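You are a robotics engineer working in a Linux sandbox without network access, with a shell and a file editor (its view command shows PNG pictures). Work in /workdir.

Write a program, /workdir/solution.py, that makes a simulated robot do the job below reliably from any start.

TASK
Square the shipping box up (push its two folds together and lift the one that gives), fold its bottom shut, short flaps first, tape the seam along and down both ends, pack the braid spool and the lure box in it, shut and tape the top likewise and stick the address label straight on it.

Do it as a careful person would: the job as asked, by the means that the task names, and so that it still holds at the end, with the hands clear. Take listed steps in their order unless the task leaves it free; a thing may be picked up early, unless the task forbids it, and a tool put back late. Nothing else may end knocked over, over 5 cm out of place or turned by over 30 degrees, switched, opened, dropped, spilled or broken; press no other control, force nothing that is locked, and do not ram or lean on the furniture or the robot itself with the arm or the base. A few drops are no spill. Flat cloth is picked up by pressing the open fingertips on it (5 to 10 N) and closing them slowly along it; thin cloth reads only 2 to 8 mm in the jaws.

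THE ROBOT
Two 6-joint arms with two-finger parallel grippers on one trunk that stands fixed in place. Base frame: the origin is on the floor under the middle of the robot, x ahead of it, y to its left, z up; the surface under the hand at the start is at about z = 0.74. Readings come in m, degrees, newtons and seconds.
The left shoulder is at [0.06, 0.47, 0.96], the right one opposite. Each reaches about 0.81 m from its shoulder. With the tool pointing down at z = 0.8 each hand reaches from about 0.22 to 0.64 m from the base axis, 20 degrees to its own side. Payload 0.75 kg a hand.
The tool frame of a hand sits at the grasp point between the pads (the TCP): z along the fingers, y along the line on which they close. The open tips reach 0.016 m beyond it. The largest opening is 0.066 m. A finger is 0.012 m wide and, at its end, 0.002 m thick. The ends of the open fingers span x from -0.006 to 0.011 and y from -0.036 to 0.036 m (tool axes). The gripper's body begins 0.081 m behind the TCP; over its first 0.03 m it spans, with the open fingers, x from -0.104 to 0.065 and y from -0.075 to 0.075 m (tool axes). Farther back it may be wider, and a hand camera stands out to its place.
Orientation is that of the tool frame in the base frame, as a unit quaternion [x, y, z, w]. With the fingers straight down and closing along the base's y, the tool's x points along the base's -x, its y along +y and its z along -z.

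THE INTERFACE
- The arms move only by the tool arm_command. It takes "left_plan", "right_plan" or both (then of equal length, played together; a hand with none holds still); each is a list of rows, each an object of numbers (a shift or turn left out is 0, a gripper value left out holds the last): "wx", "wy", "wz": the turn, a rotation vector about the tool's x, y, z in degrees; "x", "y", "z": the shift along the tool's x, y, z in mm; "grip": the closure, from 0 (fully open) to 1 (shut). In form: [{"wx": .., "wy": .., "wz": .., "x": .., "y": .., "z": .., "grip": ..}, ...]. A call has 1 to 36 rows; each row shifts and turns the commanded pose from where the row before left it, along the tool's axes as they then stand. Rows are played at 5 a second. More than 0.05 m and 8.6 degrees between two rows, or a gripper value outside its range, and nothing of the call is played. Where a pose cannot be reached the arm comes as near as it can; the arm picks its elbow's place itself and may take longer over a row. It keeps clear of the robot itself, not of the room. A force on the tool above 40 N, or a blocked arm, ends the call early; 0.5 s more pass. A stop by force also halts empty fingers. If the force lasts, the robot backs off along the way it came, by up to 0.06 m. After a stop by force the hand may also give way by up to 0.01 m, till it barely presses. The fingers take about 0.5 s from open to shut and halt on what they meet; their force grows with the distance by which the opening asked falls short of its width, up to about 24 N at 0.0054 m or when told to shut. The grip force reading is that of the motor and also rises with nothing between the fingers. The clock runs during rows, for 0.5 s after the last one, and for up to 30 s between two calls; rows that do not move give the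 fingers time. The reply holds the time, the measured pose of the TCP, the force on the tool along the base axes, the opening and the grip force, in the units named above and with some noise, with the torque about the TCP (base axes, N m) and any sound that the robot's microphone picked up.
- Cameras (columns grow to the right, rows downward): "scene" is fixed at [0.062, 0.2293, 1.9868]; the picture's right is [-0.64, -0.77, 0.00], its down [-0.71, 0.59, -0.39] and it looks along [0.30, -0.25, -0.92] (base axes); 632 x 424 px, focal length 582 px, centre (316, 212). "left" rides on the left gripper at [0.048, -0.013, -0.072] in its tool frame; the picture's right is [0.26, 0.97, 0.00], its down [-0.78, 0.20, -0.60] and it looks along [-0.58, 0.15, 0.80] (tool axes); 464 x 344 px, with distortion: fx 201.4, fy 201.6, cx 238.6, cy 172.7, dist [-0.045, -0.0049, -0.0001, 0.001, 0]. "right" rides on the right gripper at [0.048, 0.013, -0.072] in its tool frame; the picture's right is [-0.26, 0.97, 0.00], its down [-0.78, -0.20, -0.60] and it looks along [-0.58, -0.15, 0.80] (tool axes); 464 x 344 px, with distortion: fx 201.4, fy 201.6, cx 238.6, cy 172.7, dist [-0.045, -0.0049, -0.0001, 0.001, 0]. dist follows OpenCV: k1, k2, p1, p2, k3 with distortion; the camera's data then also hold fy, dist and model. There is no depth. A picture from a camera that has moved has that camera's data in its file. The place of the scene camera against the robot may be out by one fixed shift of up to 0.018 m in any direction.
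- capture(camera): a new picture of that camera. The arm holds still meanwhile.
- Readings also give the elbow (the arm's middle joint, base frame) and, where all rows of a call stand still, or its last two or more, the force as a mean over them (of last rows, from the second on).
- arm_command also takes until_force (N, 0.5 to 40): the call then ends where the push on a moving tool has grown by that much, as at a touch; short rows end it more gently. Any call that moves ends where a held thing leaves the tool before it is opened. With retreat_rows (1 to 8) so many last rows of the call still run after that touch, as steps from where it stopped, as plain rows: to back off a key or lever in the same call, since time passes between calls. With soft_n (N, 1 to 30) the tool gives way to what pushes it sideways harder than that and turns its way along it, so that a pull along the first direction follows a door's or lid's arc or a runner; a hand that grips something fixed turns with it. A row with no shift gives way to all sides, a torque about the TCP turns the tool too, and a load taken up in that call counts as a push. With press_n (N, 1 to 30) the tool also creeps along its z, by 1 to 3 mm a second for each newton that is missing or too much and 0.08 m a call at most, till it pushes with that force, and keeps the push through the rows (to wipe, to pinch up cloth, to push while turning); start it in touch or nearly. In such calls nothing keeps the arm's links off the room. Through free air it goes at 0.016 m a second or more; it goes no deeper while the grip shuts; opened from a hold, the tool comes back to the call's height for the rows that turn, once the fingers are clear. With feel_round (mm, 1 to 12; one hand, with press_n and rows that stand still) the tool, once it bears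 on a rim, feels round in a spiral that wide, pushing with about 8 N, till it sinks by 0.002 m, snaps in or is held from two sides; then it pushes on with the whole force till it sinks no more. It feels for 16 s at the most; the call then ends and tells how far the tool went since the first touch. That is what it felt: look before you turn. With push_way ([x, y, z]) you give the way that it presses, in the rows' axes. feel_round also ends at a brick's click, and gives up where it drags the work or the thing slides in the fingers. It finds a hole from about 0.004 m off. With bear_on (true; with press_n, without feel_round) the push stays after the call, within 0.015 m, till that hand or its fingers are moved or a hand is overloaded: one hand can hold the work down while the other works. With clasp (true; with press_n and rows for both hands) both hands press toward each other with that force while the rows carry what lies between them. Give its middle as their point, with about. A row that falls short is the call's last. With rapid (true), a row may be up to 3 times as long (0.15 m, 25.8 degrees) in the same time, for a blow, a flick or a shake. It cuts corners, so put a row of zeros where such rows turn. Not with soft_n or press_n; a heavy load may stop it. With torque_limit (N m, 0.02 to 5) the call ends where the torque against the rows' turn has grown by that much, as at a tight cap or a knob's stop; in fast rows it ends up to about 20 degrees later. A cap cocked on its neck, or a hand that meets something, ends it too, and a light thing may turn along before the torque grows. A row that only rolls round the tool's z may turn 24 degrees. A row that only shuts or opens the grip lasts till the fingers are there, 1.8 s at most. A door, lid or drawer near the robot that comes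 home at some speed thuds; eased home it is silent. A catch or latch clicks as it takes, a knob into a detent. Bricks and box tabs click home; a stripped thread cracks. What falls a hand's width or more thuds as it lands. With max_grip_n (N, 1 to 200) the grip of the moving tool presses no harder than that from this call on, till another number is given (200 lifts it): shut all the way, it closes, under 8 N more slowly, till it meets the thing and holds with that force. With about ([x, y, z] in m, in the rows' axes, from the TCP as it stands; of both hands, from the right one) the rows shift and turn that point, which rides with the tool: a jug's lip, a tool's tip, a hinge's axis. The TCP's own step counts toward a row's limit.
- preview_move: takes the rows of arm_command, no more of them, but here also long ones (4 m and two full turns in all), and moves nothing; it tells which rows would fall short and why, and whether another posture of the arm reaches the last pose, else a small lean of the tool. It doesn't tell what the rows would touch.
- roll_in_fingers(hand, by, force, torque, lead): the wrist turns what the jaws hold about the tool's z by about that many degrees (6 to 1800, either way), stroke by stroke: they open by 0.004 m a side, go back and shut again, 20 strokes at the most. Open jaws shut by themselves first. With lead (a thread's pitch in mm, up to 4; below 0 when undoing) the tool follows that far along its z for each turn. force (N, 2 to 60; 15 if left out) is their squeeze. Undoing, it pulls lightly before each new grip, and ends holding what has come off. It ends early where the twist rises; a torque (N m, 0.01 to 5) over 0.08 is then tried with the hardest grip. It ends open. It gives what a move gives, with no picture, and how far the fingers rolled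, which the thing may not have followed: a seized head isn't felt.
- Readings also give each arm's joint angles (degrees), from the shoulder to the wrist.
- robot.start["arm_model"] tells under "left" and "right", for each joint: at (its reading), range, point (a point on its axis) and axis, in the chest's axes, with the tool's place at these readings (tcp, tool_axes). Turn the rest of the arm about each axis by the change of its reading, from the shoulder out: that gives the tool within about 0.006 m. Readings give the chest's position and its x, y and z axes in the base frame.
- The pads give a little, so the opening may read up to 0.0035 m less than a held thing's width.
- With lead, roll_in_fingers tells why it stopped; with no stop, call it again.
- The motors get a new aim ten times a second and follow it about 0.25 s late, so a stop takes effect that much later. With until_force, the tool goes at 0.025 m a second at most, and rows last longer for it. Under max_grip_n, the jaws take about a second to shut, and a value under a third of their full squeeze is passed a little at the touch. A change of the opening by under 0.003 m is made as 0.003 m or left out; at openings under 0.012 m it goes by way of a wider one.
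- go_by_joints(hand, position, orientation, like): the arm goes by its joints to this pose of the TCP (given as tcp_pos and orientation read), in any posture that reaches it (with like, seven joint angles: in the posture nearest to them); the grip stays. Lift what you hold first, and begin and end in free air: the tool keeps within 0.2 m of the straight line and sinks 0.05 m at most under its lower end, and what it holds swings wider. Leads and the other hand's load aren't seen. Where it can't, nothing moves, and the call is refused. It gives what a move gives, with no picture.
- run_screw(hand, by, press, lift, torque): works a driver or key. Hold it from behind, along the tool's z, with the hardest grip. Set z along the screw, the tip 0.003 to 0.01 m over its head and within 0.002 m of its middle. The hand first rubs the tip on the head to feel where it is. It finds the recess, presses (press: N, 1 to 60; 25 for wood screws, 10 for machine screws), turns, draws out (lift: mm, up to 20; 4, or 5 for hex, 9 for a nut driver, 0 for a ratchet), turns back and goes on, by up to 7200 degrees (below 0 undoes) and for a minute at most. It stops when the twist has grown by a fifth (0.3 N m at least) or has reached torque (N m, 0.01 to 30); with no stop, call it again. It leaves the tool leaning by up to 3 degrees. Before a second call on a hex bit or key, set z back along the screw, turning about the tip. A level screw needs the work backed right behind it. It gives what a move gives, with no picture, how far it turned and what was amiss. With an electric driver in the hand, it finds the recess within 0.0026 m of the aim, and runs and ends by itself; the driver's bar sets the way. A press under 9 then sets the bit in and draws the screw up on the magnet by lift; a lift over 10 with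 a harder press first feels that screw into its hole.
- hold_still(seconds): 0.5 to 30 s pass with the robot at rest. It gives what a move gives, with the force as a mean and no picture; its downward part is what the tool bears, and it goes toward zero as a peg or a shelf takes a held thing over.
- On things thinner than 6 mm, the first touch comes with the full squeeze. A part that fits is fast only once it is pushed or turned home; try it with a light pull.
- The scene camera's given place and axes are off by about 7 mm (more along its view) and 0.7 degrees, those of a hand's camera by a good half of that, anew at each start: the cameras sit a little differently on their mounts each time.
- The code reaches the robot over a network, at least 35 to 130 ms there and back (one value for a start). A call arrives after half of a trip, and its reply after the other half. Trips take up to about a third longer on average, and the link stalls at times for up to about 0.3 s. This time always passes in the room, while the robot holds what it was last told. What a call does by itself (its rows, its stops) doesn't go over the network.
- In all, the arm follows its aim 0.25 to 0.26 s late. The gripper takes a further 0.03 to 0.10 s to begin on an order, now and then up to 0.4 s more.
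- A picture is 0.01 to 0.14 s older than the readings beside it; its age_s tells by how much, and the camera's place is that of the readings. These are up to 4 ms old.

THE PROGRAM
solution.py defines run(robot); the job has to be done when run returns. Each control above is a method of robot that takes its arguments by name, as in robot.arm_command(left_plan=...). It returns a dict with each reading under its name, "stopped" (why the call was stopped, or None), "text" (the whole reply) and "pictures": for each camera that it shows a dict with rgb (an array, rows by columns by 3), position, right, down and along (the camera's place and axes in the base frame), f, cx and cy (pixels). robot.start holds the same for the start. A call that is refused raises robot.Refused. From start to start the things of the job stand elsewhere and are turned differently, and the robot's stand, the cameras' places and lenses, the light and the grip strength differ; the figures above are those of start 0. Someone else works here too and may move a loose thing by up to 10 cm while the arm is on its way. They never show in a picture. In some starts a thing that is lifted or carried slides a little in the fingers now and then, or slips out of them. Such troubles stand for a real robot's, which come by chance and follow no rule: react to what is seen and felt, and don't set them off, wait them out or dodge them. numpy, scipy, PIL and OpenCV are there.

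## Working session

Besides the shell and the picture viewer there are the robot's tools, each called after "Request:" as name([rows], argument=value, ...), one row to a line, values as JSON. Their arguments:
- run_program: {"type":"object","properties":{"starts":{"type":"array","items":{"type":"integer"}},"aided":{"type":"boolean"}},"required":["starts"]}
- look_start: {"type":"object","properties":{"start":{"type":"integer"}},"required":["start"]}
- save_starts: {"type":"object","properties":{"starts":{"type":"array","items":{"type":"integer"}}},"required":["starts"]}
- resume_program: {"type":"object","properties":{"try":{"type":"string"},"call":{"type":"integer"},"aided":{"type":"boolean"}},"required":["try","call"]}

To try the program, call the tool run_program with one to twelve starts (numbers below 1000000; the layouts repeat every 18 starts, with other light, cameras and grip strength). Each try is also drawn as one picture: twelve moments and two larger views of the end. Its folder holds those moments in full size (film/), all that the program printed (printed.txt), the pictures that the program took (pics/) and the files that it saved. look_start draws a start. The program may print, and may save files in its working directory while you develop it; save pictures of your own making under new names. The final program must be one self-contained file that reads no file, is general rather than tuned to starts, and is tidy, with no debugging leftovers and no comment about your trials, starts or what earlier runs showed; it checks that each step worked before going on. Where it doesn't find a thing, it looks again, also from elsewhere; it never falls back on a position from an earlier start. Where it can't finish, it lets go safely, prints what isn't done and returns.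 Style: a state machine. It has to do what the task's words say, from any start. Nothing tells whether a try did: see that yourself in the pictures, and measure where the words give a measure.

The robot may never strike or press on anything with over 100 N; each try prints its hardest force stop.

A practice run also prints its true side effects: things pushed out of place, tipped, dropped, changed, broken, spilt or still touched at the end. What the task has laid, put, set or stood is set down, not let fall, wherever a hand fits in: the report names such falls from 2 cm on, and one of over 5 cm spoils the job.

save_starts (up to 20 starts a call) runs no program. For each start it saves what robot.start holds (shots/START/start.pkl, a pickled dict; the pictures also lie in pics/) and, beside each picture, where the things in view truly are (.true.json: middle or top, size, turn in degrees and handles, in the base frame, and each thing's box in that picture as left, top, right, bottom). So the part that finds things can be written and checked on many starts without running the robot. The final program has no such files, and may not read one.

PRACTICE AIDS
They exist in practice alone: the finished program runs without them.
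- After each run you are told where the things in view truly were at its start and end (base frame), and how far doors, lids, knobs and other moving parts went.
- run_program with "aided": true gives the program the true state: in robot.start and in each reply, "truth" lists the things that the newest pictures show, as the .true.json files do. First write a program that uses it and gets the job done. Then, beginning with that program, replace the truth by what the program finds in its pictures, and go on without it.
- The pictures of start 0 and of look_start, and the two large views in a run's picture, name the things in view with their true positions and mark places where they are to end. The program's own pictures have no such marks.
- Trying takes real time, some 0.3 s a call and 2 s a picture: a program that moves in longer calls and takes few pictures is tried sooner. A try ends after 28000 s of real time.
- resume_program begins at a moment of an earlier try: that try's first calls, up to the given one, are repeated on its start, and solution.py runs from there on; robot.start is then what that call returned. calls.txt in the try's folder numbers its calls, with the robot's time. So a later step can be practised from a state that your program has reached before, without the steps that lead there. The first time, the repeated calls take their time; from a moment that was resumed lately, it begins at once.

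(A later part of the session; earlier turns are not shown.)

```bash
cd /workdir && wc -l src/*.py && cat src/a_core.py
```

```text
  422 src/a_core.py
  448 src/b_see.py
  167 src/c_poses.py
  846 src/d_job.py
 1883 total
"""Squares a flat shipping box, tapes its bottom, packs it, tapes its top and labels it.

The program first calibrates both arms and all cameras on the flat box. From then on it works in
one true frame, finds things by fitting their outlines in the pictures, and runs a state machine
in which every state checks its result before it names the next one.
"""
import itertools
import math
from collections import namedtuple

import cv2
import numpy as np
from scipy.spatial.transform import Rotation

# ---------------------------------------------------------------------------------- geometry

X, Y, Z = np.eye(3)
TABLE = 0.74
HANDS = ('left', 'right')


class Trouble(Exception):
    """A step cannot be carried out."""


def V(*values):
    return np.array(values, float)


def unit(v):
    return np.asarray(v, float) / np.linalg.norm(v)


def sind(degrees):
    return math.sin(math.radians(degrees))


def cosd(degrees):
    return math.cos(math.radians(degrees))


def heading(v):
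    return math.degrees(math.atan2(v[1], v[0]))


def wrap(degrees, period=360):
    return (degrees + period / 2) % period - period / 2


def turn(vector):
    """The rotation matrix of a rotation vector in degrees."""
    return cv2.Rodrigues(np.radians(np.asarray(vector, float)))[0]


def rot(axis, degrees):
    return turn(unit(axis) * degrees)


def turn_of(R):
    return np.degrees(Rotation.from_matrix(R).as_rotvec())


def frame_y(z, y):
    """Axes with the given z, and y as near to the given one as that allows."""
    z = unit(z)
    y = unit(y - z * (y @ z))
    return np.column_stack([np.cross(y, z), y, z])


def frame_x(z, x):
    """Axes with the given z, and x as near to the given one as that allows."""
    z = unit(z)
    x = unit(x - z * (x @ z))
    return np.column_stack([x, np.cross(z, x), z])


DOWN = frame_y(-Z, Y)
TIP = V(0, 0, 0.016)


def lean(toward, degrees, R=DOWN):
    """The tool axes R with the wrist leaning toward a level direction."""
    return rot(np.cross(Z, toward), degrees) @ R


def at(point, R, offset=TIP):
    """The tool pose that puts the fingertips (or another point of the tool) on a point."""
    return point - R @ offset, R


def shifted(pose, by):
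    return pose[0] + by, pose[1]


def backed(pose, by):
    return shifted(pose, -by * pose[1][:, 2])


def blend(a, b, part):
    return a[0] + (b[0] - a[0]) * part, a[1] @ turn(turn_of(a[1].T @ b[1]) * part)


def steps_between(a, b, shift, angle):
    return max(1, math.ceil(np.linalg.norm(b[0] - a[0]) / shift),
               math.ceil(np.linalg.norm(turn_of(a[1].T @ b[1])) / angle))


def line(a, b, n):
    return [blend(a, b, k / n) for k in range(1, n + 1)]


def chain(start, poses, shift=0.03, angle=6.0):
    path = []
    for pose in poses:
        path += line(start, pose, steps_between(start, pose, shift, angle))
        start = pose
    return path


# -------------------------------------------------------------------------------- kinematics

SHOULDER = {'left': V(0.06, 0.47, 0.96), 'right': V(0.06, -0.47, 0.96)}
READING_SIGN = {'left': V(-1, 1, 1, -1, 1, -1), 'right': np.ones(6)}
UPPER_ARM, FOREARM, HAND, ELBOW_KINK, REACH = 0.3059, 0.300, 0.1998, 11.31, 0.598
LOW, HIGH = V(-175, -104, 2, -175, -105, -175), V(175, 70, 178, 175, 126, 175)


def fk(hand, q):
    """The TCP, the tool's axes, the elbow and the wrist at the joint angles q."""
    waist = turn(Z * q[0])
    elbow = SHOULDER[hand] + waist @ turn(Y * (q[1] + ELBOW_KINK)) @ Z * UPPER_ARM
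    fore = waist @ turn(Y * (q[1] + q[2]))
    wrist = elbow + fore @ Z * FOREARM
    R = fore @ turn(Z * q[3]) @ turn(Y * q[4]) @ turn(Z * q[5])
    return wrist + R @ Z * HAND, R, elbow, wrist


def stretch(hand, pose):
    return np.linalg.norm(pose[0] - HAND * pose[1][:, 2] - SHOULDER[hand])


def ik(hand, pose, near=None):
    """The joint angles that come nearest to a pose; of the two wrists, the one like `near`."""
    w = pose[0] - HAND * pose[1][:, 2] - SHOULDER[hand]
    d = np.clip(np.linalg.norm(w), 0.06, UPPER_ARM + FOREARM - 0.001)
    bend = 180 - math.degrees(math.acos((UPPER_ARM ** 2 + FOREARM ** 2 - d * d) / (2 * UPPER_ARM * FOREARM)))
    raised = math.degrees(math.atan2(math.hypot(w[0], w[1]), w[2])
                          - math.acos((UPPER_ARM ** 2 + d * d - FOREARM ** 2) / (2 * UPPER_ARM * d)))
    M = (turn(Z * heading(w)) @ turn(Y * (raised + bend))).T @ pose[1]
    roll, pitch = heading(M[:, 2]), math.degrees(math.acos(np.clip(M[2, 2], -1, 1)))
    twist = heading((-M[2, 0], M[2, 1]))
    arm = [heading(w), raised - ELBOW_KINK, bend + ELBOW_KINK]
    both = V(*arm, roll, pitch, twist), V(*arm, wrap(roll + 180), -pitch, wrap(twist + 180))
    return both[0] if near is None else min(both, key=lambda q: np.abs(q - near).sum())


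def margin(hand, pose):
    """Roughly how many degrees are left to the nearest limit of the arm at this pose."""
    q = ik(hand, pose)
    return min(np.min(q - LOW), np.min(HIGH - q), (REACH - stretch(hand, pose)) * 300)


def jacobian(hand, q):
    p, R, elbow, wrist = fk(hand, q)
    waist = turn(Z * q[0])
    fore = waist @ turn(Y * (q[1] + q[2]))
    axes = np.array([Z, waist @ Y, waist @ Y, fore @ Z, fore @ turn(Z * q[3]) @ Y, R @ Z])
    points = np.array([SHOULDER[hand], SHOULDER[hand], elbow, wrist, wrist, wrist])
    return np.vstack([np.cross(axes, p - points).T, axes.T])


def slab(x0, x1, y0, y1, z0, z1):
    """A block as its middle, axes and half sizes."""
    return V(x0 + x1, y0 + y1, z0 + z1) / 2, np.eye(3), V(x1 - x0, y1 - y0, z1 - z0) / 2


def rod(a, b, radius):
    along = unit(b - a)
    return (a + b) / 2, frame_y(along, X if abs(along[0]) < 0.9 else Y), V(radius, radius, np.linalg.norm(b - a) / 2)


def blocks(slabs, p=np.zeros(3), R=np.eye(3)):
    """Blocks given in the frame (p, R), as three arrays in the outer frame."""
    middles, axes, halves = (np.array(column) for column in zip(*slabs))
    return p + middles @ R.T, R @ axes, halves


def joined(*groups):
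    return tuple(np.concatenate(column) for column in zip(*groups))


def finger_slabs(opening):
    slabs = [slab(-0.03, 0.03, -0.08, 0.08, -0.11, -0.078)]
    for side, (z0, z1, thick, wide) in itertools.product((1, -1), (
            (-0.01, 0.019, 0.009, 0.012), (-0.035, -0.01, 0.018, 0.02), (-0.08, -0.035, 0.04, 0.027))):
        slabs.append(slab(-wide, wide, *sorted((side * (opening / 2 - 0.003), side * (opening / 2 + thick))), z0, z1))
    return slabs


BODY_SLABS = [slab(0.03, 0.075, -0.035, 0.035, -0.11, -0.065), slab(-0.115, -0.03, -0.035, 0.035, -0.155, -0.1),
              slab(-0.045, 0.045, -0.045, 0.045, -0.23, -0.11)]
HAND_POINTS = np.array([(x, side * y, z) for side in (1, -1) for x, y, z in (
    (0, 0.036, 0.016), (0, 0.046, -0.012), (0, 0.066, -0.05), (0, 0.075, -0.09), (0.065, 0.025, -0.065),
    (0.065, 0.025, -0.11), (-0.11, 0.025, -0.105), (-0.11, 0.025, -0.15), (0, 0.04, -0.2))])


def hand_points(pose):
    return pose[0] + HAND_POINTS @ pose[1].T


def clearance(pose, solids):
    """How far the open hand stays from some blocks."""
    middles, axes, halves = solids
    return (np.abs((hand_points(pose) - middles[:, None]) @ axes) - halves[:, None]).max(2).min()


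# ------------------------------------------------------------------------------------ motion

STIFFNESS = V(43, 265, 227, 78, 37, 10.4)       # N m per radian of each joint
FRICTION_LAG = V(0.3, 0.55, 0.5, 0.3, 0.15, 0.3)  # degrees by which each joint trails its aim
MOST_LOAD = V(7, 0.5, 0.5, 7, 3, 0)
WRENCH_STEP = V(1, 1, 2, 0.25, 0.25, 0.25)


class Arm:
    """Turns the true poses that are wanted of one arm into the poses to command.

    The command leads the wanted pose by the arm's calibration, its sag, its friction, and the
    give of its soft joints under the force that the hand is to exert.
    """

    def __init__(self, hand):
        self.hand = hand
        self.zero, self.base = np.zeros(6), np.zeros(3)
        self.way, self.bias, self.load, self.load_goal, self.wrench, self.wrench_goal = np.zeros((6, 6))
        self.q = self.want = self.command = None

    def unload(self):
        self.bias, self.load, self.load_goal, self.wrench, self.wrench_goal = np.zeros((5, 6))

    def true_pose(self, q):
        p, R = fk(self.hand, q)[:2]
        return p + self.base, R

    def joints(self, pose, near=None):
        return ik(self.hand, shifted(pose, -self.base), near)

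    def sag(self, q):
        p, _, elbow, wrist = fk(self.hand, q)
        out = turn(Z * q[0]) @ X
        upper, fore, tool = (elbow - SHOULDER[self.hand]) @ out, (wrist - elbow) @ out, (p - wrist) @ out
        return V(0, 0.4 - 3.2 * upper - 3.0 * fore - 1.3 * tool, -0.55, 0, -0.17 - 2.3 * tool, 0)

    def aim(self, pose):
        q = self.joints(pose, self.q)
        self.way = np.clip(self.way + (q - self.q) / 0.3, -1, 1)
        self.load = self.load + np.clip(self.load_goal - self.load, -0.7, 0.7)
        self.wrench = self.wrench + np.clip(self.wrench_goal - self.wrench, -WRENCH_STEP, WRENCH_STEP)
        give = np.degrees(jacobian(self.hand, q).T @ self.wrench / STIFFNESS)
        motor = q - self.zero + give + self.sag(q) + FRICTION_LAG * self.way + self.bias + self.load
        motor = np.clip(motor, np.maximum(LOW + 1.5, V(-180, -180, ELBOW_KINK + 9, -180, -180, -180)), HIGH - 1.5)
        self.q, self.want, self.command = q, pose, fk(self.hand, motor)[:2]
        return self.command


class Blocked(Trouble):
    """A move was cut short."""


class Body:
    """The two arms, moved along paths of true poses."""

    def __init__(self, robot):
        self.robot, self.last, self.heard = robot, robot.start, []
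        self.arms = {hand: Arm(hand) for hand in HANDS}
        for hand, arm in self.arms.items():
            arm.q, arm.want = self.joints(hand), self.pose(hand)
            arm.command = arm.want

    def call(self, name, **arguments):
        reply = getattr(self.robot, name)(**arguments)
        if 'left_tcp_pos' in reply:
            self.last = reply
        self.heard += [row for row in reply['text'].split('\n') if 'heard' in row]
        return reply

    def read_pose(self, hand):
        return np.array(self.last[hand + '_tcp_pos']), Rotation.from_quat(self.last[hand + '_orientation']).as_matrix()

    def read_joints(self, hand):
        rough = np.delete(self.last[hand + '_joint angles'], 2) * READING_SIGN[hand]
        q = ik(hand, self.read_pose(hand), rough)
        return q if abs(q[4]) > 5 else rough

    def joints(self, hand):
        return self.read_joints(hand) + self.arms[hand].zero

    def pose(self, hand):
        return self.arms[hand].true_pose(self.joints(hand))

    def want(self, hand):
        return self.arms[hand].want

    def lag(self, hand):
        """Where the hand is, from where it is wanted."""
        return self.pose(hand)[0] - self.want(hand)[0]

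    def opening(self, hand):
        return self.last[hand + '_gripper_width']

    def outline(self, seen_by):
        """Blocks round all of the robot that can hide things from a camera."""
        groups = []
        for hand in HANDS:
            _, _, elbow, wrist = fk(hand, self.joints(hand))
            own = hand == seen_by
            groups.append(blocks(finger_slabs(self.opening(hand)) + BODY_SLABS * (not own), *self.pose(hand)))
            groups.append(blocks([rod(SHOULDER[hand], elbow, 0.045), rod(elbow, wrist, 0.04)]))
        return joined(*groups)

    def reset(self, hand, pose=None):
        """Goes through free air to a pose by the joints, which also renews the commanded pose."""
        arm = self.arms[hand]
        pose = pose or self.pose(hand)
        arm.unload()
        arm.q = arm.joints(pose)
        p, R = arm.aim(pose)
        self.call('go_by_joints', hand=hand, position=p.tolist(), orientation=Rotation.from_matrix(R).as_quat().tolist(),
                  like=np.insert(arm.q * READING_SIGN[hand], 2, 0).tolist())

    def play(self, grip=None, max_grip_n=None, **paths):
        """Plays a path for one or both hands; `grip` gives a hand one closure, or one for each pose."""
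        n = max(map(len, paths.values()))
        rows = {hand: [] for hand in paths}
        for i in range(n):
            legs = {hand: (self.want(hand), path[min(i, len(path) - 1)]) for hand, path in paths.items()}
            parts = max(steps_between(*leg, 0.034, 6.2) for leg in legs.values())
            for part in range(1, parts + 1):
                aims = {hand: (self.arms[hand].command, self.arms[hand].aim(blend(*leg, part / parts)))
                        for hand, leg in legs.items()}
                count = max(steps_between(*pair, 0.048, 8.4) for pair in aims.values())
                for hand, pair in aims.items():
                    poses = [pair[0]] + line(*pair, count)
                    for (p0, R0), (p1, R1) in zip(poses, poses[1:]):
                        values = np.r_[R0.T @ (p1 - p0) * 1000, turn_of(R0.T @ R1)].tolist()
                        row = dict(zip(('x', 'y', 'z', 'wx', 'wy', 'wz'), values))
                        if grip and hand in grip:
                            row['grip'] = float(np.broadcast_to(grip[hand], n)[i])
                        rows[hand].append(row)
        extra = {'max_grip_n': max_grip_n} if max_grip_n else {}
        for first in range(0, max(map(len, rows.values())), 36):
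            reply = self.call('arm_command', **{hand + '_plan': plan[first:first + 36] for hand, plan in rows.items()}, **extra)
            if reply['stopped'] or 'out of reach' in reply['text']:
                for hand in paths:
                    arm = self.arms[hand]
                    arm.q, arm.want, arm.command = self.joints(hand), self.pose(hand), self.read_pose(hand)
                    arm.unload()
                raise Blocked(reply['stopped'] or 'a pose was out of reach')

    def move(self, step=0.03, rows=1, grip=None, max_grip_n=None, **goals):
        """Takes one or both hands straight to their goals."""
        for hand in grip or {}:
            goals.setdefault(hand, self.want(hand))
        n = max(rows, *(steps_between(self.want(hand), goal, step, 6.0) for hand, goal in goals.items()))
        self.play(grip, max_grip_n, **{hand: line(self.want(hand), goal, n) for hand, goal in goals.items()})

    def shift(self, step=0.03, **shifts):
        self.move(step, **{hand: shifted(self.want(hand), by) for hand, by in shifts.items()})

    def grip(self, force=None, **closures):
        self.move(rows=6 if force else 4, grip=closures, max_grip_n=force)

    def joint_path(self, hand, goal, floor):
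        """A path that is straight in the joints, raised where the hand would sink below the floor."""
        arm = self.arms[hand]
        q0, q1 = arm.q, arm.joints(goal)
        n = math.ceil(np.linalg.norm(q1 - q0) / 6) + 1
        path = [arm.true_pose(q0 + (q1 - q0) * k / n) for k in range(n + 1)]
        points = np.array([hand_points(pose) for pose in path])
        lowest = points[..., 2].min(1)
        ramps = [lowest[end] + 2 * np.linalg.norm((points - points[end])[..., :2], axis=2).max(1) for end in (0, -1)]
        floors = np.minimum(floor, np.minimum(*ramps))
        return [shifted(pose, Z * lift) for pose, lift in zip(path, np.maximum(floors - lowest, 0))][1:]

    def swing(self, floor=1.0, grip=None, **goals):
        """Takes one or both hands through free air to their goals, whatever turn that needs."""
        self.play(grip, **{hand: self.joint_path(hand, goal, floor) for hand, goal in goals.items()})

    def settle(self, *hands, within=0.0015):
        """Takes out what is left between the wanted and the measured poses, in free air."""
        for _ in range(2):
            off = [hand for hand in hands if np.linalg.norm(self.lag(hand)) > within]
            for hand in off:
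                arm = self.arms[hand]
                error = np.clip(arm.q - self.joints(hand), -1.0, 1.0)
                error *= np.abs(error) > 0.08
                arm.way = np.where(error != 0, np.sign(error), arm.way)
                arm.bias = np.clip(arm.bias + 0.5 * error, -1.0, 1.0)
            if off:
                self.play(**{hand: [self.want(hand)] * 2 for hand in off})

    def track(self, every=3, **paths):
        """Plays paths against a side load, which it learns on the way from the joints' give."""
        for first in range(0, max(map(len, paths.values())), every):
            self.play(**{hand: path[first:first + every] or path[-1:] for hand, path in paths.items()})
            for hand in paths:
                arm = self.arms[hand]
                arm.load_goal = np.clip(arm.load + 0.9 * (arm.q - self.joints(hand)), -MOST_LOAD, MOST_LOAD)

    def exert(self, hand, *forces):
        """From the next move on the hand exerts these forces, each given with its offset from the TCP."""
        self.arms[hand].wrench_goal = sum((np.r_[f, np.cross(offset, f)] for f, offset in forces), np.zeros(6))

    def press(self, hand, force):
        self.exert(hand, (force, np.zeros(3)))

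    def relax(self, *hands):
        for hand in hands:
            self.arms[hand].load_goal, self.arms[hand].wrench_goal = np.zeros((2, 6))

    def wait(self, seconds):
        self.call('hold_still', seconds=seconds)
```

```bash
cd /workdir && cat src/c_poses.py
```

```text
# ------------------------------------------------------------------------ poses at the work

PARK = {'left': (V(0.30, 0.42, 1.05), DOWN), 'right': (V(0.30, -0.52, 1.08), DOWN)}
CAMERA_AT = {'left': V(0.048, -0.013, -0.072), 'right': V(0.048, 0.013, -0.072)}
CAMERA_ALONG = {'left': V(-0.58, 0.15, 0.80), 'right': V(-0.58, -0.15, 0.80)}
LOWER_FINGER = V(0, 0.033, 0.016)


def look(hand, target, R, distance, above=14):
    """The pose with the tool axes R whose camera sees the target so many degrees above its middle."""
    along = CAMERA_ALONG[hand]
    return target - R @ (unit(rot(np.cross(Z, along), -above) @ along) * distance + CAMERA_AT[hand]), R


def blank_hold(hand, box, z):
    """Shut fingers on the flat box."""
    if hand == 'left':
        across = np.clip(-0.185 - box.middle[1], 0, 0.06)
        return at(box.on_front(-0.035, across, z), box.axes @ lean(V(-0.4, 1, 0), 35, rot(Z, -68) @ DOWN))
    return at(box.on_back(-0.02, -0.06, z), box.axes @ lean(V(0, -1, 0), 15, rot(Z, 68) @ DOWN))


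def flap_hook(box, x, z):
    """The right hand's lower fingertip at a place from the hinge of the flat box's back flap."""
    return at(box.on_back(x - 0.051, 0.01, z), box.axes @ lean(-X, 45, rot(Z, 90) @ DOWN), LOWER_FINGER)


def back_pinch(box, splay, radius=0.073):
    out = box.axes @ V(-cosd(splay), 0, sind(splay))
    return box.on_back(-0.051, 0.01, 0.002) + radius * out, frame_x(-out, -box.axes[:, 1])


def front_pinch(box, splay, radius=0.062):
    out = box.axes @ V(-cosd(splay), 0, -sind(splay))
    return box.on_front(-0.051, -0.08, -0.002) + radius * out, frame_x(-out, -box.axes[:, 1])


def flap_pinch(hand, box, splay):
    """A hand on its long flap of the standing box."""
    return front_pinch(box, splay, 0.068) if hand == 'left' else back_pinch(box, splay, 0.068)


def back_brace(rim, z):
    """The half-open right hand astride the back flap: one fingertip outside its foot, one on the far short flap."""
    m, S = rim
    return at(m + S @ V(0.06, -0.071 - 0.1 * z, z), lean(S[:, 0], 5, frame_x(-Z, -S[:, 0])))


def short_push(rim, end, inward, z, leaning):
    m, S = rim
    out = S[:, 0] * end
    R = lean(-S[:, 1], 5, lean(out, leaning, rot(Z, -35 if end > 0 else 25) @ frame_y(-Z, -S[:, 0])))
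    return at(m + out * (0.12 - inward) + Z * z, R)


def short_sweep(rim, end):
    """Shut fingers fold a short flap in, and on down into the box so that it stays level."""
    path = []
    for fold in range(-25, 126, 6):
        radius = 0.058 - max(fold, 0) * 0.00002
        path.append(short_push(rim, end, radius * sind(fold) - 0.004 * max(0, cosd(fold)),
                               radius * cosd(fold) - 0.002, 19 + 6 * max(0, 1 - fold / 90)))
    return path + chain(path[-1], [short_push(rim, end, 0.034, -0.052, 10), short_push(rim, end, 0.014, -0.06, 6)], 0.005)


def long_push(rim, side, fold, z=0.0):
    """Shut fingers on the outside of a long flap: the left hand's on the front one (side 1)."""
    m, S = rim
    out = S[:, 1] * side
    if side > 0:
        R = lean(out, 26, lean(-S[:, 0], 28, frame_x(-Z, 0.6 * out - S[:, 0])))
    else:
        R = lean(out, 38 - 0.3 * min(0, fold) + 0.1 * max(fold, 0), lean(S[:, 0], 18, frame_x(-Z, out)))
    return at(m - 0.052 * S[:, 0] + out * (0.086 - 0.062 * sind(fold) + 0.004 * max(0, cosd(fold)))
              + Z * (0.003 + 0.062 * cosd(fold) + z), R)


def facing(toward, leaning):
    """Tool axes with the wrist and its camera leaning toward a level direction."""
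    return lean(toward, leaning, frame_x(-Z, toward))


def wrist_toward(point, toward, leaning):
    return at(point, facing(toward, leaning))


def straddle(rim, across, z):
    """The open left hand with a fingertip on each long flap."""
    m, S = rim
    return wrist_toward(m + S @ V(0.01, across, z), rot(Z, -28) @ -S[:, 0], 45)


def side_hold(rim, z):
    """The left hand on the front flap, clear of the seam."""
    m, S = rim
    return wrist_toward(m + S @ V(-0.03, 0.058, z), rot(Z, 18) @ S[:, 1], 42)


def clasp(hand, key, gap=0.0):
    """Open fingertips on a long wall. The key gives the point between the hands, the box's yaw, its turn
    about the line between the hands, and each hand's slant. Only tips that stand nearly square grip the card."""
    across = rot(Z, key[3]) @ Y
    out, roll, slant = (across, -12, key[5]) if hand == 'left' else (-across, 30, key[6])
    up = rot(across, key[4] + roll) @ Z
    point = key[:3] + out * (0.087 + gap) + (0.006 * out + 0.02 * Z * (hand == 'left')) * abs(sind(slant))
    return at(point, frame_x(-out * cosd(slant) - up * sind(slant), up))


def end_look(hand, rim):
    """A hand's camera looks at its end of the box."""
    m, S = rim
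    if hand == 'left':
        return look(hand, m + S @ V(-0.12, 0, -0.02), facing(S @ unit(V(-1, 0.3, 0)), 25), 0.24, 20)
    return look(hand, m + S @ V(0.12, 0, -0.02), facing(S @ unit(V(1, -0.5, 0)), 22), 0.2, 25)


def nudge(rim, across, z):
    """The open left hand with both fingertips before the front wall."""
    m, S = rim
    return at(m + S @ V(0, across, z), lean(unit(V(-0.4, 1, 0)), 28, frame_x(-Z, S[:, 1])))


def label_pinch(point, along, pitch, slant):
    """The fingers above and below the label's end, which runs on `along` and downward by `pitch`."""
    return at(point, frame_y(along * cosd(pitch) - Z * sind(pitch), -Z) @ rot(Y, -slant))


def label_look(rim):
    m, S = rim
    return look('right', m + 0.03 * S[:, 1], facing(S @ unit(V(0.5, -1, 0)), 0), 0.24, 14)


def dab(point, S):
    return wrist_toward(point, S @ unit(V(0.5, -1, 0)), 12)


def roomiest(choices, pose_of, solids):
    """The choice whose pose of the left hand has the most room, to the blocks and to the arm's limits."""
    def room(choice):
        pose = pose_of(choice)
        limits = min(margin('left', pose), margin('left', shifted(pose, 0.15 * Z)))
        return min(1000 * clearance(pose, solids), 2 * limits, 25) + 0.05 * limits
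    return max(choices, key=room)


def gun_axes(S, tilt):
    """The gun's axes over the seam, nose down, tilted so far toward the seam's near end."""
    return rot(S[:, 1], -tilt) @ np.column_stack([-Z, S[:, 0], -S[:, 1]])


def gun_tool(G, pitch):
    return frame_y(G @ V(cosd(pitch), 0, -sind(pitch)), -G[:, 1])


def gun_grip(gun, raised, tip=V(0.004, 0, -0.018)):
    """Upright fingers on the handle of the gun, which is raised so many degrees about its nose."""
    p, G = gun
    return at(p + G @ (NOSE + rot(Y, raised) @ (tip - NOSE)), gun_tool(G, 90))


def grippable(gun):
    """The gun's pose, turned a little where the wrist's last joint would not reach it."""
    p, G = gun
    off = wrap(heading(G[:, 0]) - heading(p - SHOULDER['right']))
    return p, rot(Z, math.copysign(max(abs(off), 10), off + 2) - off) @ G
```

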